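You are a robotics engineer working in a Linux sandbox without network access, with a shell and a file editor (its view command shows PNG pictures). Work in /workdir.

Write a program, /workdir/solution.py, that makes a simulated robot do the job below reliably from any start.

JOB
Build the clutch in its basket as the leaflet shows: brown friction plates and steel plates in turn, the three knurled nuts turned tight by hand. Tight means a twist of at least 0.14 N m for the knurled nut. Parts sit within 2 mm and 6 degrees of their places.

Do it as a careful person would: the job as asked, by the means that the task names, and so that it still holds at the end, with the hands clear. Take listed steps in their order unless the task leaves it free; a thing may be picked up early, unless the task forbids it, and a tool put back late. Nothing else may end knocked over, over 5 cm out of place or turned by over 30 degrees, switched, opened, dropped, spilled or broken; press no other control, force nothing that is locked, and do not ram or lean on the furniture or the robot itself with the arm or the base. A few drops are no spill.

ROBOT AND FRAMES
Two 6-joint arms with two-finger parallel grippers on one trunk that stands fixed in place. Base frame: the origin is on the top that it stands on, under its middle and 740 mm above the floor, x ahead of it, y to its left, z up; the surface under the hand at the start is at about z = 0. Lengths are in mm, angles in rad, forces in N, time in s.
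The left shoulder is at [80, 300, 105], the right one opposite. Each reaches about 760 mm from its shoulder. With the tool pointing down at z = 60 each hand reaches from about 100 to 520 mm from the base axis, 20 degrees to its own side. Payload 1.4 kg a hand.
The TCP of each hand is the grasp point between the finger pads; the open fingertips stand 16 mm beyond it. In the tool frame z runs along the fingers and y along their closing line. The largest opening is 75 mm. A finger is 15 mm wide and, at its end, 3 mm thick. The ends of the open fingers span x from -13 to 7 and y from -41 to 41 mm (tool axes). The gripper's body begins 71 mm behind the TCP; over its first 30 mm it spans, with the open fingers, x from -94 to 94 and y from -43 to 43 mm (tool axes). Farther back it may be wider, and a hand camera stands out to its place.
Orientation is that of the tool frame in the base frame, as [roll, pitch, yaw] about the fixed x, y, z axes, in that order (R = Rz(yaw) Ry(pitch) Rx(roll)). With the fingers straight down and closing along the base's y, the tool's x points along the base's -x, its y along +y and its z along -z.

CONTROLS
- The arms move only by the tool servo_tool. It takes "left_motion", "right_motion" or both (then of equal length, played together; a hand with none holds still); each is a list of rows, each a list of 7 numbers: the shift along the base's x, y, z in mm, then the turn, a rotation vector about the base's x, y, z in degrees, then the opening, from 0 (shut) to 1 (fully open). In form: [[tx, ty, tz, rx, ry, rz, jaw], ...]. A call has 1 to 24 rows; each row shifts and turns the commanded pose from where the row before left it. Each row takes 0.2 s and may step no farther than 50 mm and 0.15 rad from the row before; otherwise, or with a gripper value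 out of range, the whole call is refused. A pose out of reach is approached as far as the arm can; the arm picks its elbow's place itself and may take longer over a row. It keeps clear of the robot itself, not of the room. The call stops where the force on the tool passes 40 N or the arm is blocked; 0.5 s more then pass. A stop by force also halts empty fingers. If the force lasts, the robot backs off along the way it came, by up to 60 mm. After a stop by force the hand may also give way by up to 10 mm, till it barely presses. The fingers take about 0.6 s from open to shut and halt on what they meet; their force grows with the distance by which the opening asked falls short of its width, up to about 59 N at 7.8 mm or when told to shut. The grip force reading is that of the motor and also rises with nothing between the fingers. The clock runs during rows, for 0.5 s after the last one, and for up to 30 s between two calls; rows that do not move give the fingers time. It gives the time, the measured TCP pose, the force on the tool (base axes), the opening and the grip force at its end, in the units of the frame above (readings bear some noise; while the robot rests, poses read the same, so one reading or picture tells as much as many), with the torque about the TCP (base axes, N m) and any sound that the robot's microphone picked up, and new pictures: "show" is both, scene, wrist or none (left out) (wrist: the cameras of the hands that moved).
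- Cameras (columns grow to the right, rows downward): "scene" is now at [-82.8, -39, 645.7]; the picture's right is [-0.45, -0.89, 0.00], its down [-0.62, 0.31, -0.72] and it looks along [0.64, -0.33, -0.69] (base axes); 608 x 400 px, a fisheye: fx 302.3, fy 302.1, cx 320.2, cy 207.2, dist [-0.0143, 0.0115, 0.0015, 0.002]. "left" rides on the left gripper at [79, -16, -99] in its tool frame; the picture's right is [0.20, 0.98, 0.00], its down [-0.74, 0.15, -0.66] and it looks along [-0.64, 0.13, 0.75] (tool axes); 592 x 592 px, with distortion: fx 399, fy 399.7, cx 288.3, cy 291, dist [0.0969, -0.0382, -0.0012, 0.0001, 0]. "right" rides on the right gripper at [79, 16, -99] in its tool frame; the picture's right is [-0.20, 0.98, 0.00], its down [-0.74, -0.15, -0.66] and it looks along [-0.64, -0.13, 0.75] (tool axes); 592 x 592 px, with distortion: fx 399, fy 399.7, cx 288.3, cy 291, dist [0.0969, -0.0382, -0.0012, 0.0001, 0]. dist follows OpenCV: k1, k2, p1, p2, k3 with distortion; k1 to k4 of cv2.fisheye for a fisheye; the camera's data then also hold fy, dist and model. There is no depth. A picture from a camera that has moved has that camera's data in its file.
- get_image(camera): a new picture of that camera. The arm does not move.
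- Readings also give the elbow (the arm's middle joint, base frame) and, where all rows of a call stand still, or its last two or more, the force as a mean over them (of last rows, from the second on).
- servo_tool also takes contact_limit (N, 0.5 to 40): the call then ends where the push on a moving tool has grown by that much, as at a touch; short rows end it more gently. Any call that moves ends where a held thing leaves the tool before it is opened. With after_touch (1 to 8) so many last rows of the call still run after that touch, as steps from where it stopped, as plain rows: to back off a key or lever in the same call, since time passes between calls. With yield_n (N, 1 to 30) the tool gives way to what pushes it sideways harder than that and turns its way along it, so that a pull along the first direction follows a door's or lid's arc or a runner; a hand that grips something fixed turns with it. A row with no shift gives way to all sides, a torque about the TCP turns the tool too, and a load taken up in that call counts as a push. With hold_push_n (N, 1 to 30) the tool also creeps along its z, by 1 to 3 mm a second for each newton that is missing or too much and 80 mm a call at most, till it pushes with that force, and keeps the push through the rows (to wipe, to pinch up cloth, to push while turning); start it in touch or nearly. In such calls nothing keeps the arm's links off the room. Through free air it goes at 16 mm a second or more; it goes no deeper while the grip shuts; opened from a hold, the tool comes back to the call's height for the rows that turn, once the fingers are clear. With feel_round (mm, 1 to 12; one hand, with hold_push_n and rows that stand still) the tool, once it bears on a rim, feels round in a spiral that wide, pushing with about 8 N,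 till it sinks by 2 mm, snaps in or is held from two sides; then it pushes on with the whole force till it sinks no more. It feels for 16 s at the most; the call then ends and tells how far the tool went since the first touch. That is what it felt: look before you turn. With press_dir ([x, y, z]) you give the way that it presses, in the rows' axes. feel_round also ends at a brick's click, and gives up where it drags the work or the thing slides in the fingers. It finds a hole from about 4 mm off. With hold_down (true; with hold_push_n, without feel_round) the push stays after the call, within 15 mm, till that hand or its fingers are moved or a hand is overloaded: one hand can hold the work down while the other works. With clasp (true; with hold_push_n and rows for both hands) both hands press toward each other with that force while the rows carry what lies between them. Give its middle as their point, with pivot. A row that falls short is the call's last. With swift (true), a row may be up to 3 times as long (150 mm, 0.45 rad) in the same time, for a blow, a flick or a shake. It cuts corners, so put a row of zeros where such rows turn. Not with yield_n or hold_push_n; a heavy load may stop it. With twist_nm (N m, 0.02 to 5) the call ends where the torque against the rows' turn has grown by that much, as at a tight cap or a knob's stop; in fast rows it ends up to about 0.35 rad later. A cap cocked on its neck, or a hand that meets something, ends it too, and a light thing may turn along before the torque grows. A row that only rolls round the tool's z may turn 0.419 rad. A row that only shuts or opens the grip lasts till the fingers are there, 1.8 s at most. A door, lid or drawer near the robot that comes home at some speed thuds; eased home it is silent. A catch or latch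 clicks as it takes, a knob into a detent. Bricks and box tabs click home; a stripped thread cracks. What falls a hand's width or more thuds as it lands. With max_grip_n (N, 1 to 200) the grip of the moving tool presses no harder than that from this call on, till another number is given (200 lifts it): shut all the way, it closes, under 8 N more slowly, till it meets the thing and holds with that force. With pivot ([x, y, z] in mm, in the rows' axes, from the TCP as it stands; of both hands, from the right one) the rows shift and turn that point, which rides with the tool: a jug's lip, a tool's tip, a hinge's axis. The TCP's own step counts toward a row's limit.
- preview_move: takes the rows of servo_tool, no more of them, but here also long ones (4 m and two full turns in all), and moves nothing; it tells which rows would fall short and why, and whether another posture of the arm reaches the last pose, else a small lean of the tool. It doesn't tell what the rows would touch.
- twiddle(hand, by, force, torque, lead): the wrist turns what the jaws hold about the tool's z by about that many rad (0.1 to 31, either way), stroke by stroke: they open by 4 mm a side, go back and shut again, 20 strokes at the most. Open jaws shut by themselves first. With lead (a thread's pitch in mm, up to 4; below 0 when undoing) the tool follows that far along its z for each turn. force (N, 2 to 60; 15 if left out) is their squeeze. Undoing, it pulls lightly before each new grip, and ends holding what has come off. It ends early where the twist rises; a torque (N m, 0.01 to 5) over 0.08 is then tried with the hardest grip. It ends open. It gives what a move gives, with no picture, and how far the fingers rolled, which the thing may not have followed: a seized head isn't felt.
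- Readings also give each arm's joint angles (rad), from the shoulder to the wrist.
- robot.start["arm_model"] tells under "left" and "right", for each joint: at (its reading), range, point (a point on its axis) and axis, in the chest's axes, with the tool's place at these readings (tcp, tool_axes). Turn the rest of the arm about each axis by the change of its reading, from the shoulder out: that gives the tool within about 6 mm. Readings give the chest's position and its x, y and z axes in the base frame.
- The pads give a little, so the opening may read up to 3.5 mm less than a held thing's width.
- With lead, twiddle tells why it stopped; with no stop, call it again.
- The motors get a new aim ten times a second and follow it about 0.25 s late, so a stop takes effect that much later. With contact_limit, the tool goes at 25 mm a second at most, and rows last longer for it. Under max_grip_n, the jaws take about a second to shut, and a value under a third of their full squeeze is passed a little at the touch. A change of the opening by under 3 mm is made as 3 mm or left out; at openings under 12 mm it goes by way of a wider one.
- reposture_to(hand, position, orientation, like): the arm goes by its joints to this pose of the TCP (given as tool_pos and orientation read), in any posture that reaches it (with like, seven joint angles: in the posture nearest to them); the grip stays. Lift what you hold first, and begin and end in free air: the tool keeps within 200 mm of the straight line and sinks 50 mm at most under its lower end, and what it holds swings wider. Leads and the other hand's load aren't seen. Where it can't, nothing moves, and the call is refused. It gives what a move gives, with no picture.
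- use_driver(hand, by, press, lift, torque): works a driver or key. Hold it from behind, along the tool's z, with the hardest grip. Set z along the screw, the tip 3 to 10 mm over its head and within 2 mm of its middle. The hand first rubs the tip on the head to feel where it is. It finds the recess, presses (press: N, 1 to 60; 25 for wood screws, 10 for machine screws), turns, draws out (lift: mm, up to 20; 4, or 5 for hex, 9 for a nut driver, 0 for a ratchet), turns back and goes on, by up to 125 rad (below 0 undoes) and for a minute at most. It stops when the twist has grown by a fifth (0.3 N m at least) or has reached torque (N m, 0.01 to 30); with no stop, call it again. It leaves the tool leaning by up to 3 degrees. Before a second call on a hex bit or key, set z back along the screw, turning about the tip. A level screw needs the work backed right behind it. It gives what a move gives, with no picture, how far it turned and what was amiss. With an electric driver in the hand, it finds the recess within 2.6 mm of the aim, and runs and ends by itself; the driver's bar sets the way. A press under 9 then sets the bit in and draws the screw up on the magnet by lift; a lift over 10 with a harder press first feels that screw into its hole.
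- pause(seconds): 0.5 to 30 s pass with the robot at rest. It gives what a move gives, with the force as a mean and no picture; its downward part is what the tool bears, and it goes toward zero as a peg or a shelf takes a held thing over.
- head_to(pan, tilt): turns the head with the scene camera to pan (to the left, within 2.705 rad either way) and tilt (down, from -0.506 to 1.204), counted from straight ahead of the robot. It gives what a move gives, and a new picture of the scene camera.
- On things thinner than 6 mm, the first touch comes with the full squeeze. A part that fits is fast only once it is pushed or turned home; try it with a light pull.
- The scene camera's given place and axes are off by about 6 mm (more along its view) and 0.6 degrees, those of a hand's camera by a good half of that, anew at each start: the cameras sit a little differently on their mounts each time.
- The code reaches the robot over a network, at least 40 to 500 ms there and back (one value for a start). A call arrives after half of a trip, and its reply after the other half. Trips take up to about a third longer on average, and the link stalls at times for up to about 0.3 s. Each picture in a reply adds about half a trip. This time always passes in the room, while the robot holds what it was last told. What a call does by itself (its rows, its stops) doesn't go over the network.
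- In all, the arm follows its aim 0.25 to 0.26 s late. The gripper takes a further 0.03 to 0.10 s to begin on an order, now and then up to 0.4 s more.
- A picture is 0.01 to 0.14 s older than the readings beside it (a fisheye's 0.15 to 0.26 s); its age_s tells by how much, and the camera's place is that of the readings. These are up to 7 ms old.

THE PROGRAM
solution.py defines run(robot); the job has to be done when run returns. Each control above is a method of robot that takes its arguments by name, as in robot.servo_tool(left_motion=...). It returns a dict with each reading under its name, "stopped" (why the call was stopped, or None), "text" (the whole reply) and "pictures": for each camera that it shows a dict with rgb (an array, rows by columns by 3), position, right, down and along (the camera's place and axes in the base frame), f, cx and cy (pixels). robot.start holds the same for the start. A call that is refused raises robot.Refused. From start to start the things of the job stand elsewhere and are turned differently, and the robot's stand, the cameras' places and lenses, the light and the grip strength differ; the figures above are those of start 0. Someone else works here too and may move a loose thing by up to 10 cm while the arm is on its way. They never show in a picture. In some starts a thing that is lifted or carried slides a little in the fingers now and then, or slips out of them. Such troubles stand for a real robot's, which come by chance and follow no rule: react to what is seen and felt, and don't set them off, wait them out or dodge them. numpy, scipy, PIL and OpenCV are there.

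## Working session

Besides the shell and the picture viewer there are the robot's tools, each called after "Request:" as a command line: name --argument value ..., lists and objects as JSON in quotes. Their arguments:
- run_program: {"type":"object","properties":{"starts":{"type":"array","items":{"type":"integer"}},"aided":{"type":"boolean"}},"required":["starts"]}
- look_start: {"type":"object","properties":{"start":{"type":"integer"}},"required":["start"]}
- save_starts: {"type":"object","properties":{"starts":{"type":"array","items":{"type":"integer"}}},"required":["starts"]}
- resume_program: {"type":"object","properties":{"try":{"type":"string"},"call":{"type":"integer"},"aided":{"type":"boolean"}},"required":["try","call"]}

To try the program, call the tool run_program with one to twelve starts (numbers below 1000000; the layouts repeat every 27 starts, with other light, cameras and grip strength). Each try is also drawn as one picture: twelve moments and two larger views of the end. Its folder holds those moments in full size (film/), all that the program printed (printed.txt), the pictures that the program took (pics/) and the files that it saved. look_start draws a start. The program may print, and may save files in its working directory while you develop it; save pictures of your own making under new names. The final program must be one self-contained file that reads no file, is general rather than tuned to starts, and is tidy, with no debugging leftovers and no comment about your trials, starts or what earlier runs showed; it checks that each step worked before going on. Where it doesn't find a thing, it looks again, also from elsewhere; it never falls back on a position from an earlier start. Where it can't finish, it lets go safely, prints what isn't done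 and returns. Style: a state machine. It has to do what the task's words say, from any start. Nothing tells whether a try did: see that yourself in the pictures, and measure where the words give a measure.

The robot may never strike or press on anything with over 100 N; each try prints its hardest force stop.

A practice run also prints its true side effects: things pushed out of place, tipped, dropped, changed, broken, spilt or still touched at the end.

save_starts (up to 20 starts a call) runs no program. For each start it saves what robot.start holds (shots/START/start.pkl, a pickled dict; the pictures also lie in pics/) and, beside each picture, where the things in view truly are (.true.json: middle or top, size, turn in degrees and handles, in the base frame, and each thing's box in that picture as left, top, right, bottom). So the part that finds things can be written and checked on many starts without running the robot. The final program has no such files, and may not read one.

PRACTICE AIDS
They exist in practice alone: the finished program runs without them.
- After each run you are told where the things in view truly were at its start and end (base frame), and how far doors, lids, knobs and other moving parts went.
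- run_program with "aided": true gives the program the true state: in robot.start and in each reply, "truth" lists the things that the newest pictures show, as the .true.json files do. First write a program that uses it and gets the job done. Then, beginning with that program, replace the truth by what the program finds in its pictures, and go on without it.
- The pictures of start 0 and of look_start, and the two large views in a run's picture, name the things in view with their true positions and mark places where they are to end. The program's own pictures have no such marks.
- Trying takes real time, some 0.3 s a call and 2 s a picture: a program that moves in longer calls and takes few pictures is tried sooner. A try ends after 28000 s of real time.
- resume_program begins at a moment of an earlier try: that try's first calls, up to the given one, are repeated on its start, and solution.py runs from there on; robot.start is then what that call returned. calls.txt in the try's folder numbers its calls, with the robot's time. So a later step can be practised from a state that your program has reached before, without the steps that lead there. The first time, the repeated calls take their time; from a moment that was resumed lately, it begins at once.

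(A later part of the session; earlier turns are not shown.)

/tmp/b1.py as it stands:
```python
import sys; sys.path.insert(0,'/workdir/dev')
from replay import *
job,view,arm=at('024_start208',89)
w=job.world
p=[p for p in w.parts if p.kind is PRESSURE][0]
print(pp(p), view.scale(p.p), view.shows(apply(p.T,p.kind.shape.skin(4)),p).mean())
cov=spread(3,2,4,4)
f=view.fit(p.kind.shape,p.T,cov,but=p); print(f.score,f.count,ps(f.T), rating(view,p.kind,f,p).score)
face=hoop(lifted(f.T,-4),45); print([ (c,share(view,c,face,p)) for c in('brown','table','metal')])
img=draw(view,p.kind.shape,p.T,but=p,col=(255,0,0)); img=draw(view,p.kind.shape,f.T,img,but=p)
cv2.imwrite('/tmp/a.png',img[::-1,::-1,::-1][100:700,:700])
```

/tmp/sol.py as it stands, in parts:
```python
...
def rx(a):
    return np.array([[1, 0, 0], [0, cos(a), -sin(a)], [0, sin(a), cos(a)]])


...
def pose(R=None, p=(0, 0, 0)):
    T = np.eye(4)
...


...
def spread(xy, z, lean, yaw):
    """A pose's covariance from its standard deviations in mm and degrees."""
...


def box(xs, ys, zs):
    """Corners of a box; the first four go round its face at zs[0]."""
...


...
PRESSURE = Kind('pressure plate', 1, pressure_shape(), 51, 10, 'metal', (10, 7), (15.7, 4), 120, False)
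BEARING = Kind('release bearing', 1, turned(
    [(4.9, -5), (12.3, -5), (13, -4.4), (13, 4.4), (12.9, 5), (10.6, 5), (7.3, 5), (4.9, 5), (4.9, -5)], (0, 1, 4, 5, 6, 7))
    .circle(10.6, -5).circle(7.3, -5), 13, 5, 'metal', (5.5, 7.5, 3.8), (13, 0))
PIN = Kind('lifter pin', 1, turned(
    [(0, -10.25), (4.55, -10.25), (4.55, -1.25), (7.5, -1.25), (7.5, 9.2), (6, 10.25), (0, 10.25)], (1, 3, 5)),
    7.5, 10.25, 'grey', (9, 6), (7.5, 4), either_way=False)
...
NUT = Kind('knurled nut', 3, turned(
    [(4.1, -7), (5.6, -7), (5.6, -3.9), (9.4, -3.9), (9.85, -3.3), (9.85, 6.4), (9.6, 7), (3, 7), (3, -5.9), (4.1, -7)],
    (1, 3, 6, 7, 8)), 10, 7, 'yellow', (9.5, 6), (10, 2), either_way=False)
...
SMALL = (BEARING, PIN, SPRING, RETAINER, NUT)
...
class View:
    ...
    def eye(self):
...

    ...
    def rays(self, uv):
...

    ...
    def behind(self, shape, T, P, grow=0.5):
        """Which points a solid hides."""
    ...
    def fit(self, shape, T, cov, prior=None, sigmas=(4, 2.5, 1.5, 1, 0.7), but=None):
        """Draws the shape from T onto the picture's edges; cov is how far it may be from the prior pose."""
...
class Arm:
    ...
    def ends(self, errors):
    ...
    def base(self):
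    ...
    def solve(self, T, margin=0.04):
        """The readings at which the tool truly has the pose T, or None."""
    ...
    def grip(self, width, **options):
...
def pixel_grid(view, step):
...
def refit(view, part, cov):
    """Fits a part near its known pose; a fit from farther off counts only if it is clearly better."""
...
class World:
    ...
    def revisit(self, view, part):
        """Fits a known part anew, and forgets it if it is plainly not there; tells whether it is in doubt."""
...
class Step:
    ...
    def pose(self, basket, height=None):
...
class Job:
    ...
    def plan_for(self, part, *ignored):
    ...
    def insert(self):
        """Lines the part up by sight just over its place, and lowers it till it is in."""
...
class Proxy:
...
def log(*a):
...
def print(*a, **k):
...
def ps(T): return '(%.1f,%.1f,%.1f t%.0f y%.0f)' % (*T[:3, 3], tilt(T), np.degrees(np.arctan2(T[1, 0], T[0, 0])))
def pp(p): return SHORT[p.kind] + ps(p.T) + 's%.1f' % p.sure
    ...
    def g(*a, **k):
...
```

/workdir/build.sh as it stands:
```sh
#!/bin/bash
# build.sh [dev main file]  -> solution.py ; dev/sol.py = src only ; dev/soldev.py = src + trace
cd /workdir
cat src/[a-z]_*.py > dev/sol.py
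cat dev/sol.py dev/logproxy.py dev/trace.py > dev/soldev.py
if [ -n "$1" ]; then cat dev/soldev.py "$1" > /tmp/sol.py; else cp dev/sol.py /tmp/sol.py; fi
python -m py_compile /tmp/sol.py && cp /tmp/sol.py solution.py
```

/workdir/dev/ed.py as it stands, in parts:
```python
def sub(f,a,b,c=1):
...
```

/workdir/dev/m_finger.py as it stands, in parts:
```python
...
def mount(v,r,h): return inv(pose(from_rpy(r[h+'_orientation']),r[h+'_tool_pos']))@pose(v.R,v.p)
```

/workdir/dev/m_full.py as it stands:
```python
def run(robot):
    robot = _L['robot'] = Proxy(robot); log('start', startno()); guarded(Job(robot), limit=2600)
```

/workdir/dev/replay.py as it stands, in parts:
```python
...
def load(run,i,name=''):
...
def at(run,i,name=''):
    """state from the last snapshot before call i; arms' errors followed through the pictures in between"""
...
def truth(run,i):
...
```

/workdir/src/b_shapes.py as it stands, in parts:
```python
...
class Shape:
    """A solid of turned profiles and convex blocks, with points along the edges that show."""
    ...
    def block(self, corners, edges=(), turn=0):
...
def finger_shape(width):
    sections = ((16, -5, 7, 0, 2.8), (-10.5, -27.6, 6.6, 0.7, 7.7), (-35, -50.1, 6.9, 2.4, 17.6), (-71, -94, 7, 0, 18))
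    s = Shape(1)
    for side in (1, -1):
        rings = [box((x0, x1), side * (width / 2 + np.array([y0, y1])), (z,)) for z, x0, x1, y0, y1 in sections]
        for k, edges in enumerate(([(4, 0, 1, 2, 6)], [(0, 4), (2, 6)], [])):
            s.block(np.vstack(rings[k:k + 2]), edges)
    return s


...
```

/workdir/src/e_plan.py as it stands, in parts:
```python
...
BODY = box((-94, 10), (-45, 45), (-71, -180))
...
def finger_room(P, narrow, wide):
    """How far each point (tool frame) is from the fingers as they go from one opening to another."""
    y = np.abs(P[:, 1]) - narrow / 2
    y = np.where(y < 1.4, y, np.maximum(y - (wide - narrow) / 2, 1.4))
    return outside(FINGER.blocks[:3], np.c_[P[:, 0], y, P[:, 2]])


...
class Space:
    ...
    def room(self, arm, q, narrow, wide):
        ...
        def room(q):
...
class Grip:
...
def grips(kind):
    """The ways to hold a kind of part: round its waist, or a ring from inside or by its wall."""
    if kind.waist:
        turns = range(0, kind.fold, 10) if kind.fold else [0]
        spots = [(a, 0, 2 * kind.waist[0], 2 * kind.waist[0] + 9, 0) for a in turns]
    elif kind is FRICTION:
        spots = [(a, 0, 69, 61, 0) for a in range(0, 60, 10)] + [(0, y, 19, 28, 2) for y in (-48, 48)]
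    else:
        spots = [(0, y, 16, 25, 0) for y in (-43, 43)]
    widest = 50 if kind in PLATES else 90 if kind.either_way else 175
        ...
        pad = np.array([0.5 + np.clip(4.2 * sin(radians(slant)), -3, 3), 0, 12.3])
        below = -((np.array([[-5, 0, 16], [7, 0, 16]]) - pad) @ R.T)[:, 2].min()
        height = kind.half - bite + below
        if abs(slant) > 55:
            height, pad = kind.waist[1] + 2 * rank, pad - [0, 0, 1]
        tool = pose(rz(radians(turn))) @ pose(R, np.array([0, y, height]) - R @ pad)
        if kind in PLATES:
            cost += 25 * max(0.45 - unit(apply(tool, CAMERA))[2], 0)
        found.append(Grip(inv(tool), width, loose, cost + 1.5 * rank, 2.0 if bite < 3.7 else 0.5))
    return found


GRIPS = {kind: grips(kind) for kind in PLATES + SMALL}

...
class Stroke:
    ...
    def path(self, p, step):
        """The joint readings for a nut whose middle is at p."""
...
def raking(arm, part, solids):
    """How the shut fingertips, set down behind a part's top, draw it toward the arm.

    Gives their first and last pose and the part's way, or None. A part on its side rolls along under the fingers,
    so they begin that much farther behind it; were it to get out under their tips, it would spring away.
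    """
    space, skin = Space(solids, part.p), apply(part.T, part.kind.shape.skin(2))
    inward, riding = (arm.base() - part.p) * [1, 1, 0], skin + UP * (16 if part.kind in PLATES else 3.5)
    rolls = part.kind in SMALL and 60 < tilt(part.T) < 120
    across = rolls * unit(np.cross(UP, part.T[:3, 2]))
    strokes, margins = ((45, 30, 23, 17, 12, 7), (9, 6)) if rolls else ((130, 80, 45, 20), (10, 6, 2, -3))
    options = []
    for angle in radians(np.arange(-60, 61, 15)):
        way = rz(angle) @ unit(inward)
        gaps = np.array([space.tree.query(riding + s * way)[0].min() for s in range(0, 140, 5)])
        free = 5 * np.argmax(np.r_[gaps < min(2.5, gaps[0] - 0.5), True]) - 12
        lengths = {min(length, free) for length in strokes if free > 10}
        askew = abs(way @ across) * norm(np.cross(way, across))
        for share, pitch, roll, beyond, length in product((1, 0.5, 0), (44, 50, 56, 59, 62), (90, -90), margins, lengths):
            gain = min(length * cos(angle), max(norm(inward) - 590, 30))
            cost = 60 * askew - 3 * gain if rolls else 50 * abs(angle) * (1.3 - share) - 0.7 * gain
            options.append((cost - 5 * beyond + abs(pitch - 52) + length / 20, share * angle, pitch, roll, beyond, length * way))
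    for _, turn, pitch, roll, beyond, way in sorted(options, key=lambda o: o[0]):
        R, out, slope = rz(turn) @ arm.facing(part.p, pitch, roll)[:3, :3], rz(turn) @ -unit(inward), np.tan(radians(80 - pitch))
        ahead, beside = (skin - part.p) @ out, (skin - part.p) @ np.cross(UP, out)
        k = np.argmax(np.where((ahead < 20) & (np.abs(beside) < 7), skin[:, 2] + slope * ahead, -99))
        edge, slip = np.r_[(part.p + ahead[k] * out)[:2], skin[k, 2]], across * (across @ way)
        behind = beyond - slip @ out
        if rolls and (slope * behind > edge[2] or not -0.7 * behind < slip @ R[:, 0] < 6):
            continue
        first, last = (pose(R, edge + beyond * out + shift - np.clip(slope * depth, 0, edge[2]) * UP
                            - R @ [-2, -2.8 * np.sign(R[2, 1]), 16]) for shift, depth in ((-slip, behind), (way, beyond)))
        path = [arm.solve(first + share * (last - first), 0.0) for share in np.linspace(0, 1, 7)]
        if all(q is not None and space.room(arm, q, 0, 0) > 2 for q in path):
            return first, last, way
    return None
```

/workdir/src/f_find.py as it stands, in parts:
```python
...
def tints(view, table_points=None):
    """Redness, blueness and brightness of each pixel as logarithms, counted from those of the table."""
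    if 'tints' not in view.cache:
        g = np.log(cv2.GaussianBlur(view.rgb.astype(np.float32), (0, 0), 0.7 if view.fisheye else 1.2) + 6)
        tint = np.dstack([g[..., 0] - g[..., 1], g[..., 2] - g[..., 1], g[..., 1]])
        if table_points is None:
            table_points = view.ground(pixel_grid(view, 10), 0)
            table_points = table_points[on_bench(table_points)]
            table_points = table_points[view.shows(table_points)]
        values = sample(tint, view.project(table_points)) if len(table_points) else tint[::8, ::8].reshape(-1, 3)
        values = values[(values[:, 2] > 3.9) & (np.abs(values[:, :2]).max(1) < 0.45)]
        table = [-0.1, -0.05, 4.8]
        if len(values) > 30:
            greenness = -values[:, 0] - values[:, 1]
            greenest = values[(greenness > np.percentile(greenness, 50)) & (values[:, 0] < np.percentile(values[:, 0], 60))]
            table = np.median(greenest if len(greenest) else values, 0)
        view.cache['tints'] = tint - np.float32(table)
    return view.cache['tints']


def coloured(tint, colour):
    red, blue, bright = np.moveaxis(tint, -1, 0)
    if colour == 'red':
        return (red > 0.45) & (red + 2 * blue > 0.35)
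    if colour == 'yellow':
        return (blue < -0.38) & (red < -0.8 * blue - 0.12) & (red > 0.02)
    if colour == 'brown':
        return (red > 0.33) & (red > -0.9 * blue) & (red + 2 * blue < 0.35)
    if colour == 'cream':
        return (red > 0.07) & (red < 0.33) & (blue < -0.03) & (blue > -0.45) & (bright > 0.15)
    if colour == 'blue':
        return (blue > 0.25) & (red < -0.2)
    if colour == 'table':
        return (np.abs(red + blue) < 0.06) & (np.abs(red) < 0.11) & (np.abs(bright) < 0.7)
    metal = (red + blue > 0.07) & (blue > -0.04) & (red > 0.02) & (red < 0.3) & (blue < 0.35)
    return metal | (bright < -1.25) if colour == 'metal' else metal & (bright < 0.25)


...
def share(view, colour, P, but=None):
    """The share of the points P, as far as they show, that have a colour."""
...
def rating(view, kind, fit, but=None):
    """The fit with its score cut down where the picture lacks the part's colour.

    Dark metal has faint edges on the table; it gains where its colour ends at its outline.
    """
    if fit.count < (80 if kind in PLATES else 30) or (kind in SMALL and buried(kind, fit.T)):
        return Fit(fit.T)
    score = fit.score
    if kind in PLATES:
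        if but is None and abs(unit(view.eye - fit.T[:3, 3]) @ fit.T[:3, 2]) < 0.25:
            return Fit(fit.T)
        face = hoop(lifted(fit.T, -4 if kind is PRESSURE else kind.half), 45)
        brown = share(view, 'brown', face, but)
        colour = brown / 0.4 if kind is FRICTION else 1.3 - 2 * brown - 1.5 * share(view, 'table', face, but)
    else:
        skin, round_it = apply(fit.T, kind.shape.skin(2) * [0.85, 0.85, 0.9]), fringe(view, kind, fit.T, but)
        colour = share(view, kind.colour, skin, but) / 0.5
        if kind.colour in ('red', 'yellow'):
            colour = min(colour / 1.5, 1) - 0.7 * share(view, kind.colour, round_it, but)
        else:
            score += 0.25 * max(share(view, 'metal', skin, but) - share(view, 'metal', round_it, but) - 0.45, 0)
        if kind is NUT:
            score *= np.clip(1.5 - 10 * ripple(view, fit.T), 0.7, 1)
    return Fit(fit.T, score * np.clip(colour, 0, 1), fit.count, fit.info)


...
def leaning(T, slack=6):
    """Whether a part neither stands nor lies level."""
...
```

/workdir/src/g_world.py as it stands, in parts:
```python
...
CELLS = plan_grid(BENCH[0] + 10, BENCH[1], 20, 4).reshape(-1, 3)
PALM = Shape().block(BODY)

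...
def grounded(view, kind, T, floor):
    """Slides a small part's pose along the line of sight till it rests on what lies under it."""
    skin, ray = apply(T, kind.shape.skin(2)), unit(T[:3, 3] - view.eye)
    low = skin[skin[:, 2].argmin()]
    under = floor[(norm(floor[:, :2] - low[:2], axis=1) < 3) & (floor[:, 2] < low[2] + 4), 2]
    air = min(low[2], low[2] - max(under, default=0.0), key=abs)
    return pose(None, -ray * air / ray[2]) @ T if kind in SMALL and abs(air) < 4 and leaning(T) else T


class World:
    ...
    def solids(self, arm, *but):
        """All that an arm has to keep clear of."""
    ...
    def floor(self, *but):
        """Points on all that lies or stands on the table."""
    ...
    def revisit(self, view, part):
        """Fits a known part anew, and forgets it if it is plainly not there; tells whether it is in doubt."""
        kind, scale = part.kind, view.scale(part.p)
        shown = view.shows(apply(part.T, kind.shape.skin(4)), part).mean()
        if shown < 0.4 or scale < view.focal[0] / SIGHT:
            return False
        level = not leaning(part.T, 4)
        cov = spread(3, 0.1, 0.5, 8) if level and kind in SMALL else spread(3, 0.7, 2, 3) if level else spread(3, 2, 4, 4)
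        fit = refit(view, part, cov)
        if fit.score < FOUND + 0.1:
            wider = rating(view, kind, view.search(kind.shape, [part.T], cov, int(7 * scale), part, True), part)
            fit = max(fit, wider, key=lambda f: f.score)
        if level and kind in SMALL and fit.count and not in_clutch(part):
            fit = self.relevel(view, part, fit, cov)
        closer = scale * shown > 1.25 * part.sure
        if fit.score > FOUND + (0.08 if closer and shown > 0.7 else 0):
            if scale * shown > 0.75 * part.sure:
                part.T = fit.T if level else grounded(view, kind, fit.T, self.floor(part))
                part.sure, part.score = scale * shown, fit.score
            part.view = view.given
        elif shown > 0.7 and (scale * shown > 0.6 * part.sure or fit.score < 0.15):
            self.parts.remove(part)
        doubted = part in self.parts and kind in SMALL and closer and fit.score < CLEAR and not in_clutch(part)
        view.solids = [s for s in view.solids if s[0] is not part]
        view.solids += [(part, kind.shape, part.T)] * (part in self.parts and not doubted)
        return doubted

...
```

```bash
cd /workdir; cat > /tmp/e1.py <<'E'
import sys; sys.path.insert(0,'/workdir/dev')
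from ed import sub
# glare
sub('src/f_find.py','''"""Redness, blueness and brightness of each pixel as logarithms, counted from those of the table."""''',
'''"""Redness, blueness and brightness of each pixel as logarithms, counted from those of the table, and its glare."""''')
sub('src/f_find.py',"view.cache['tints'] = tint - np.float32(table)","view.cache['tints'] = np.dstack([tint - np.float32(table), g[..., 1] > np.log(249)])")
sub('src/f_find.py',"""    red, blue, bright = np.moveaxis(tint, -1, 0)
""","""    red, blue, bright, glare = np.moveaxis(tint, -1, 0)
    if colour == 'glare':
        return glare > 0.5
""")
sub('src/f_find.py',"& (np.abs(bright) < 0.7)\n","& (np.abs(bright) < 0.7) & (glare < 0.5)\n")
sub('src/f_find.py',"""            colour = min(colour / 1.5, 1) - 0.7 * share(view, kind.colour, round_it, but)""",
"""            colour += share(view, 'glare', skin, but) * (colour > 0.3)
            colour = min(colour / 1.5, 1) - 0.7 * share(view, kind.colour, round_it, but)""")
# grounding
sub('src/g_world.py',"if kind in SMALL and abs(air) < 4 and leaning(T) else T","if kind in SMALL and abs(air) < 4 and (leaning(T) or low[2] < 4) else T")
sub('src/g_world.py',"part.T = fit.T if level else grounded(view, kind, fit.T, self.floor(part))","part.T = grounded(view, kind, fit.T, self.floor(part))")
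# end grips
sub('src/e_plan.py','''"""The ways to hold a kind of part: round its waist, or a ring from inside or by its wall."""''',
'''"""The ways to hold a kind of part: round its waist, a ring from inside or by its wall, a lying part by its ends."""''')
sub('src/e_plan.py',"""2.0 if bite < 3.7 else 0.5))
    return found
""","""2.0 if bite < 3.7 else 0.5))
    for depth in (11.5, 13.5) if kind in (BEARING, PIN, NUT) else ():
        found.append(Grip(pose(rx(pi / 2), (1, 0, depth)), 2 * kind.half, 2 * kind.half + 9, depth))
    return found
""")
# raking
sub('src/e_plan.py',"((45, 30, 23, 17, 12, 7), (9, 6)) if rolls","((45, 30, 23, 17, 12, 7), (9, 6, 3)) if rolls")
sub('src/e_plan.py',"(44, 50, 56, 59, 62), (90, -90)","(44, 50, 56, 59, 62, 65), (90, -90)")
sub('src/e_plan.py',"cost = 60 * askew - 3 * gain if rolls else","cost = 60 * askew - 3 * gain + 300 * (beyond < 6) if rolls else")
sub('src/e_plan.py',"""    for _, turn, pitch, roll, beyond, way in sorted(options, key=lambda o: o[0]):
""","""    for need, (_, turn, pitch, roll, beyond, way) in product((2, -1), sorted(options, key=lambda o: o[0])):
""")
sub('src/e_plan.py',"space.room(arm, q, 0, 0) > 2 for q in path","space.room(arm, q, 0, 0) > need for q in path")
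E
python /tmp/e1.py; ./build.sh dev/m_full.py; cat > /tmp/r4.py <<'E'
import sys,time; sys.path.insert(0,'/workdir/dev')
from replay import *
for run,i,name in (('024_start176',312,'recover'),('024_start235',260,'recover')):
    job,n,rb=load(run,i,name);w=job.world;arm=w.right;p=job.part
    print(run,n,pp(p),p.T[:3,2],'dist',norm((p.p-arm.base())[:2]))
    t=time.time();pl=job.plan_for(p);print(pl and (pl.cost,pl.grip.width,ps(pl.take@inv(pl.grip.held)),ps(pl.put)),time.time()-t)
    for z in (p.p[2],7.5):
        p.T[2,3]=z
        t=time.time();r=raking(arm,p,w.solids(arm,p))
        print(r and (ps(r[0]),ps(r[1]),r[2][:2],arm.solve(r[0],-.1),(inv(r[0])@p.T)[:3,3],(inv(r[1])@pose(None,r[2])@p.T)[:3,3]),'%.1fs'%(time.time()-t))
E
python /tmp/r4.py; python /tmp/b1.py
```

```text
024_start176 310 pin(207.0,-159.4,7.4 t89 y105)s1.9 [-0.24  0.97  0.01] dist 639.6090074471717
None 0.5405769348144531
('(199.2,-158.0,24.9 t124 y-125)', '(195.4,-128.1,24.4 t124 y-125)', array([-5.41, 29.51]), array([ 0.26,  0.84,  1.49, -0.12,  1.63, -1.55]), array([-3.26, 10.49, 15.78]), array([-2.  , 10.7 , 14.57])) 3.8s
('(199.2,-158.0,25.0 t124 y-125)', '(195.4,-128.1,24.5 t124 y-125)', array([-5.41, 29.51]), array([ 0.26,  0.84,  1.49, -0.12,  1.63, -1.55]), array([-3.26, 10.49, 15.78]), array([-2.  , 10.7 , 14.57])) 3.8s
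024_start235 217 pin(175.5,-360.6,6.3 t91 y-168)s1.7 [ 1.    0.05 -0.02] dist 727.4015233397431
None 0.19858384132385254
('(176.1,-363.5,20.4 t124 y26)', '(174.4,-349.7,23.2 t124 y26)', array([-1.35,  6.87]), array([-0.09,  1.31,  0.56,  0.26,  1.75,  1.69]), array([  0.75, -13.26,   5.51]), array([ -2.  , -12.05,  12.36])) 1.0s
('(176.1,-363.5,21.6 t124 y26)', '(174.4,-349.7,24.4 t124 y26)', array([-1.35,  6.87]), array([-0.09,  1.3 ,  0.56,  0.27,  1.75,  1.69]), array([  0.75, -13.26,   5.51]), array([ -2.  , -12.05,  12.36])) 1.1s
PP(70.4,-373.1,15.7 t8 y93)s1.3 1.2008737717136009 0.8531513970110461
0.3820810929131717 416 (70.6,-376.7,14.7 t7 y92) 0.3820810929131717
[('brown', np.float64(0.0)), ('table', np.float64(0.0)), ('metal', np.float64(0.358974358974359))]
```

View /tmp/a.png

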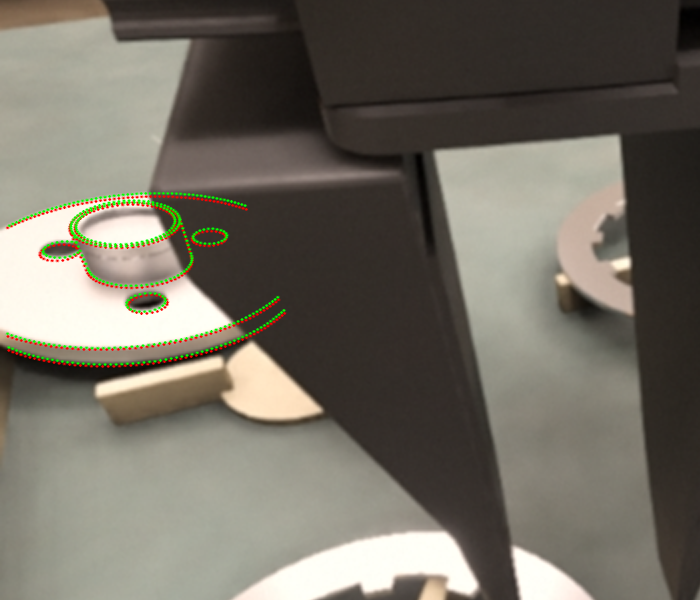

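```bash
cd /workdir; cat > /tmp/b2.py <<'E'
import sys; sys.path.insert(0,'/workdir/dev')
from replay import *
job,view,arm=at('024_start208',89)
w=job.world
p=[p for p in w.parts if p.kind is PRESSURE][0]
f=refit(view,p,spread(3,2,4,4)); print(f.score,ps(f.T))
print(w.revisit(view,p), p in w.parts, pp(p), p.score)
print([ (n,a.round(1),b) for n,a,b,c in truth('024_start208',89) if n=='PP'])
E
python /tmp/b2.py; grep -n "PP" runs/024_start208/log.txt | cut -c1-220 | head
```

```text
0.38263200174230083 (70.6,-376.6,14.7 t7 y92)
False False PP(70.4,-373.1,15.7 t8 y93)s1.3 0.5268477840203327
[('PP', array([  70. , -372.6,   16. ]), 7)]
8:#10 t24 c7    perceive r + S(30.2,-165.1,12.7 t0 y20)s1.5 S(-110.0,-305.5,12.7 t0 y4)s1.0 PP(71.3,-376.3,14.3 t8 y92)s0.9 F(-110.9,-165.2,15.4 t1 y55)s0.8 -  ~ 
16:#18 t50 c14    perceive r + PP(69.3,-372.9,17.3 t8 y93)s1.5 nut(217.8,-260.7,7.0 t0 y-0)s1.0 nut(145.8,-223.9,19.0 t0 y-0)s1.0 pin(169.6,-358.7,9.7 t54 y142)s1.0 - PP(71.3,-376.3,14.3 t8 y92)s0.9 ~ 
112:#89 t223 c57    perceive r +  - PP(70.4,-373.1,15.7 t8 y93)s1.3 ~ 
```

```bash
cd /workdir; cat > /tmp/b3.py <<'E'
import sys; sys.path.insert(0,'/workdir/dev')
from replay import *
ims=[]
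for run,i in (('024_start208',89),('024_start208',18),('024_start176',288)):
    job,view,arm=at(run,i) if i>20 else (None,None,None)
    if view is None: continue
    g=pixel_grid(view,2); P=view.eye+300*view.rays(g)
    hid=np.zeros(len(P),bool)
    for o,s,T in view.solids:
        if o is arm: hid|=view.behind(s,T,P)
    m=cv2.resize(hid.reshape(296,296).astype(np.uint8),(592,592),interpolation=0)
    im=np.clip(view.rgb.astype(float)**.7*5.3,0,255).astype(np.uint8)
    cs,_=cv2.findContours(m,cv2.RETR_LIST,cv2.CHAIN_APPROX_NONE); cv2.drawContours(im,cs,-1,(255,0,0),1)
    ims.append(im[::-1,::-1,::-1]); print(arm.width, arm.mount[:3,3])
cv2.imwrite('/tmp/a.png',np.hstack(ims))
E
python /tmp/b3.py
```

```text
24.9 [ 75.34  14.99 -95.48]
75.0 [  82.26   15.59 -103.07]
```

View /tmp/a.png

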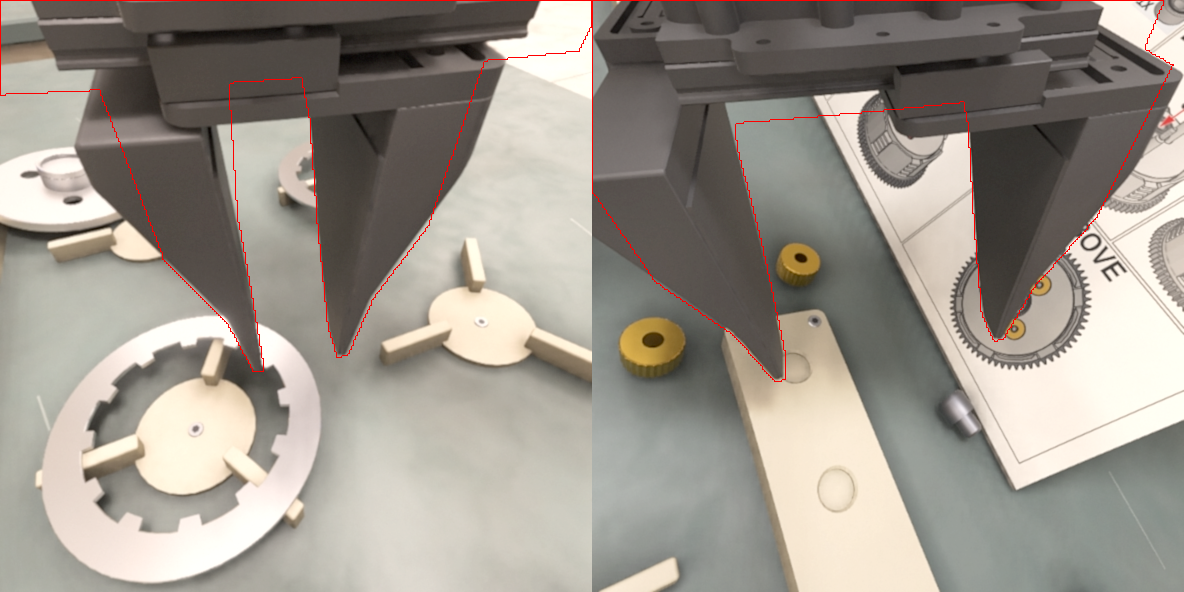

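```bash
cd /workdir; cat > /tmp/b4.py <<'E'
import sys; sys.path.insert(0,'/workdir/dev')
from replay import *
for run,i,pts in (('024_start208',89,[(97,195),(78,165),(77,140),(92,95),(215,138),(215,125),(165,122),(490,100),(502,68),(478,140),(465,175),(160,255),(60,68),(525,32)]),('024_start176',288,[(0,180),(75,178),(113,105),(90,100),(320,135),(580,100),(553,148),(535,190),(0,225)])):
    job,view,arm=at(run,i); view.T=arm.mount
    for u,v in pts:
        r=view.rays(np.array([591.-u,591.-v])); 
        print((u,v),[ (view.eye+r*(x-view.eye[0])/r[0]).round(1) for x in (7,15,25)], 'w/2',arm.width/2)
E
python /tmp/b4.py
```

```text
(97, 195) [array([  7. ,  37.6, -51.9]), array([ 15. ,  34.9, -57. ]), array([ 25. ,  31.6, -63.4])] w/2 12.45
(78, 165) [array([  7. ,  38.3, -57.8]), array([ 15. ,  35.6, -62.2]), array([ 25. ,  32.2, -67.7])] w/2 12.45
(77, 140) [array([  7. ,  36.8, -61.9]), array([ 15. ,  34.3, -65.9]), array([ 25. ,  31.1, -70.8])] w/2 12.45
(92, 95) [array([  7. ,  32.1, -68.4]), array([ 15. ,  30.1, -71.6]), array([ 25. ,  27.6, -75.6])] w/2 12.45
(215, 138) [array([  7. ,  15.5, -60.6]), array([ 15. ,  15.4, -64.7]), array([ 25. ,  15.3, -69.8])] w/2 12.45
(215, 125) [array([  7. ,  15.1, -62.8]), array([ 15. ,  15.1, -66.6]), array([ 25. ,  15.1, -71.4])] w/2 12.45
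(165, 122) [array([  7. ,  22.9, -63.9]), array([ 15. ,  22. , -67.6]), array([ 25. ,  20.8, -72.2])] w/2 12.45
(490, 100) [array([  7. , -35.1, -62.4]), array([ 15. , -29.3, -66.3]), array([ 25. , -21.9, -71.1])] w/2 12.45
(502, 68) [array([  7. , -35.2, -67.6]), array([ 15. , -29.3, -70.9]), array([ 25., -22., -75.])] w/2 12.45
(478, 140) [array([  7. , -35.7, -54.8]), array([ 15. , -29.8, -59.6]), array([ 25. , -22.4, -65.5])] w/2 12.45
(465, 175) [array([  7. , -35.7, -47.1]), array([ 15. , -29.8, -52.8]), array([ 25. , -22.4, -59.8])] w/2 12.45
(160, 255) [array([  7. ,  30.9, -36.2]), array([ 15. ,  29. , -43.2]), array([ 25. ,  26.7, -51.8])] w/2 12.45
(60, 68) [array([  7. ,  34.9, -72.1]), array([ 15. ,  32.5, -74.9]), array([ 25. ,  29.6, -78.3])] w/2 12.45
(525, 32) [array([  7. , -37. , -72.7]), array([ 15. , -30.9, -75.4]), array([ 25. , -23.3, -78.7])] w/2 12.45
(0, 180) [array([  7. ,  54.9, -60.6]), array([ 15. ,  50.7, -65.2]), array([ 25. ,  45.5, -70.8])] w/2 37.5
(75, 178) [array([  7. ,  42.9, -59.7]), array([ 15. ,  40. , -64.3]), array([ 25. ,  36.4, -70.1])] w/2 37.5
(113, 105) [array([  7. ,  31.9, -72.1]), array([ 15. ,  30.2, -75.4]), array([ 25. ,  28. , -79.5])] w/2 37.5
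(90, 100) [array([  7. ,  35.1, -73.1]), array([ 15. ,  33. , -76.3]), array([ 25. ,  30.4, -80.3])] w/2 37.5
(320, 135) [array([  7. ,  -4.2, -63.6]), array([ 15. ,  -2.1, -67.8]), array([ 25. ,   0.5, -73. ])] w/2 37.5
(580, 100) [array([  7. , -60.7, -64.1]), array([ 15. , -52.5, -68.2]), array([ 25. , -42.4, -73.4])] w/2 37.5
(553, 148) [array([  7. , -60.1, -53.6]), array([ 15. , -52.1, -58.8]), array([ 25. , -42. , -65.4])] w/2 37.5
(535, 190) [array([  7. , -61.3, -42.2]), array([ 15. , -53.1, -48.7]), array([ 25. , -42.9, -56.8])] w/2 37.5
(0, 225) [array([  7. ,  59.7, -51.3]), array([ 15. ,  55. , -56.8]), array([ 25. ,  49.2, -63.7])] w/2 37.5
```

```bash
cd /workdir; cat > /tmp/e2.py <<'E'
import sys; sys.path.insert(0,'/workdir/dev')
from ed import sub
sub('src/b_shapes.py',"""    sections = ((16, -5, 7, 0, 2.8), (-10.5, -27.6, 6.6, 0.7, 7.7), (-35, -50.1, 6.9, 2.4, 17.6), (-71, -94, 7, 0, 18))
""","""    sections = ((16, -5, 7, 0, 2.8), (-10.5, -27.6, 6.6, 0.7, 7.7), (-35, -50.1, 6.9, 2.4, 17.6), (-50, -68, 7, 1.4, 24.5),
                (-71, -94, 7, 0, 24.5))
""")
sub('src/b_shapes.py',"[(0, 4), (2, 6)], []))","[(0, 4), (2, 6)], [], []))")
sub('src/e_plan.py',"FINGER.blocks[:3]","FINGER.blocks[:4]")
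sub('src/g_world.py',"PALM = Shape().block(BODY)","PALM = Shape().block(box((-94, 7), (-45, 45), (-62.5, -180)))")
E
python /tmp/e2.py; ./build.sh dev/m_full.py; python /tmp/b2.py; python /tmp/r4.py; python /tmp/b3.py; cat dev/dry.py | head -60; time python dev/dry.py 13 2>&1 | tail -5
```

```text
0.5242862455466857 (70.8,-376.8,14.6 t8 y92)
False True PP(70.4,-373.1,15.7 t8 y93)s1.3 0.5268477840203327
[('PP', array([  70. , -372.6,   16. ]), 7)]
024_start176 310 pin(207.0,-159.4,7.4 t89 y105)s1.9 [-0.24  0.97  0.01] dist 639.6090074471717
None 0.5658903121948242
('(199.2,-158.0,24.9 t124 y-125)', '(195.4,-128.1,24.4 t124 y-125)', array([-5.41, 29.51]), array([ 0.26,  0.84,  1.49, -0.12,  1.63, -1.55]), array([-3.26, 10.49, 15.78]), array([-2.  , 10.7 , 14.57])) 3.9s
('(199.2,-158.0,25.0 t124 y-125)', '(195.4,-128.1,24.5 t124 y-125)', array([-5.41, 29.51]), array([ 0.26,  0.84,  1.49, -0.12,  1.63, -1.55]), array([-3.26, 10.49, 15.78]), array([-2.  , 10.7 , 14.57])) 3.8s
024_start235 217 pin(175.5,-360.6,6.3 t91 y-168)s1.7 [ 1.    0.05 -0.02] dist 727.4015233397431
None 0.19970369338989258
('(176.1,-363.5,20.4 t124 y26)', '(174.4,-349.7,23.2 t124 y26)', array([-1.35,  6.87]), array([-0.09,  1.31,  0.56,  0.26,  1.75,  1.69]), array([  0.75, -13.26,   5.51]), array([ -2.  , -12.05,  12.36])) 1.0s
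('(176.1,-363.5,21.6 t124 y26)', '(174.4,-349.7,24.4 t124 y26)', array([-1.35,  6.87]), array([-0.09,  1.3 ,  0.56,  0.27,  1.75,  1.69]), array([  0.75, -13.26,   5.51]), array([ -2.  , -12.05,  12.36])) 1.0s
24.9 [ 75.34  14.99 -95.48]
75.0 [  82.26   15.59 -103.07]
"""Dry run: ideal kinematic robot, perception from a list of true parts."""
import sys,pickle,time; sys.path.insert(0,'/workdir/dev')
import soldev as S; from soldev import *
from lay import things,SH
KN={v:k for k,v in SHORT.items()}
class Fake:
    class Refused(Exception): pass
    def __init__(s,start):
        s.start=start;s.n=0;s.last=dict(start);s.T={};s.clock=0;s.pics=0
        for h in('left','right'):
            r,p,y=start[h+'_orientation'];s.T[h]=pose(rz(y)@ry(p)@rx(r),start[h+'_tool_pos'])
    def servo_tool(s,show=None,**kw):
        from scipy.spatial.transform import Rotation as Ro
        s.n+=1;r=dict(s.last);s.pics+=bool(show)
        for h in('left','right'):
            rows=kw.get(h+'_motion')
            if not rows: continue
            assert len(rows)<=24
            for row in rows:
                assert norm(row[:3])<=50 and norm(radians(row[3:6]))<=(.45 if kw.get('swift') else .15) and 0<=row[6]<=1,row
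                s.T[h]=nudge(s.T[h],np.r_[row[:3],radians(row[3:6])])
            s.clock+=.2*len(rows)+.8
            r[h+'_tool_pos']=s.T[h][:3,3];r[h+'_orientation']=Ro.from_matrix(s.T[h][:3,:3]).as_euler('xyz');w=row[6]*75
            pl=s.job.plan
            if pl and pl.arm.hand==h and abs(w-pl.grip.squeeze)<.1 and (s.job.world.load or abs(s.last[h+'_width']-pl.grip.loose)<.1 and len(rows)==1): w=pl.grip.width
            if kw.get('max_grip_n',200)<200 or kw.get('twist_nm') or (w==0 and s.job.stroke and not s.job.world.load and s.job.part and s.job.part.kind is NUT and s.job.part.p[2]>95): w=19
            r[h+'_moment']=[0,0,.3*(w==19)]
            r[h+'_width']=w
        r['clock']=s.clock;r['stopped']='torque' if kw.get('twist_nm',0)>.205 else None;s.last=r;return r
    def twiddle(s,**kw): s.n+=1;return {**s.last,'stopped':'tight'}
def truth(n):
    try: return [(KN[k],T) for k,T in pickle.load(open('/workdir/dev/maps.pkl','rb'))[n]]
    except Exception: pass
    T=things(n);out=[]
    st=pickle.load(open(f'/workdir/shots/{n}/start.pkl','rb'));K=inv(find_fixture(View(st['pictures']['scene'])).T)
    for t in T:
        if t['name'] in SH: out.append((KN[SH[t['name']]],pose(None,[*apply(K,t['centre'])[:2],t['centre'][2]])))
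    for k,ps_ in((RETAINER,[(135,y,22) for y in(115,165,215)]),(PIN,[(120,-20,10.25)]),(NUT,[(135,-y,17) for y in(115,165,215)])):
        for p in ps_[:k.count-sum(a is k for a,_ in out)]: out.append((k,pose(None,p)))
    return out
def dry(n):
    st=pickle.load(open(f'/workdir/shots/{n}/start.pkl','rb'));rb=Fake(st);S._L.update(robot=rb,f=None,path=f'/tmp/dry{n}.txt',snap=False)
    hidden=[Part(k,T) for k,T in truth(n)]
    def look(w,arm):
        arm.play([],0,show='wrist');v=View(st['pictures'][arm.hand]);w.stage(v,arm);arm.calibrated=True;return v
    def revisit(w,v,p):
        if v.shows(apply(p.T,p.kind.shape.skin(4)),p).mean()>.4: p.sure=max(p.sure,v.scale(p.p));p.view=v.given
    def discover(w,v,d):
        for p in list(hidden):
            if norm(p.p-v.eye)<SIGHT and v.shows(apply(p.T,p.kind.shape.skin(4)),p).mean()>.6: hidden.remove(p);w.parts.append(p);p.sure=v.scale(p.p);p.view=v.given;p.score=.6
    World.look=look;World.revisit=revisit;World.discover=discover;World.weigh=lambda *a:True;World.seated=lambda w,v,p,s:(setattr(p,'T',s),setattr(p,'score',.6))
    def nh(j,h): j.part.T=j.todo[0].pose(pose(),max(h,92.8));return max(h,92.8)
    Job.nut_height=nh
    def wg(w,v,a):
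        if _sys._getframe(2).f_code.co_name=='start_thread': w.load.T=lifted(w.load.T,-8)
        return True
    import sys as _sys
    World.weigh=wg
    job=rb.job=Job(rb);t=time.process_time();job.run();print(n,'todo',len(job.todo),'calls',rb.n,'pics',rb.pics,'clock %.0f cpu %.0f'%(rb.clock,time.process_time()-t),flush=True)
if __name__=='__main__':
13 todo 0 calls 599 pics 143 clock 1032 cpu 19
real	0m19.887s
user	0m20.079s
sys	0m0.337s
```

```bash
cd /workdir; rm -rf keep/src_025; cp -r src keep/src_025; ./build.sh dev/m_full.py; df -h /workdir | tail -1; du -sh runs
```

```text
/dev/vda        252G   18G   65G  22% /
16G	runs
```

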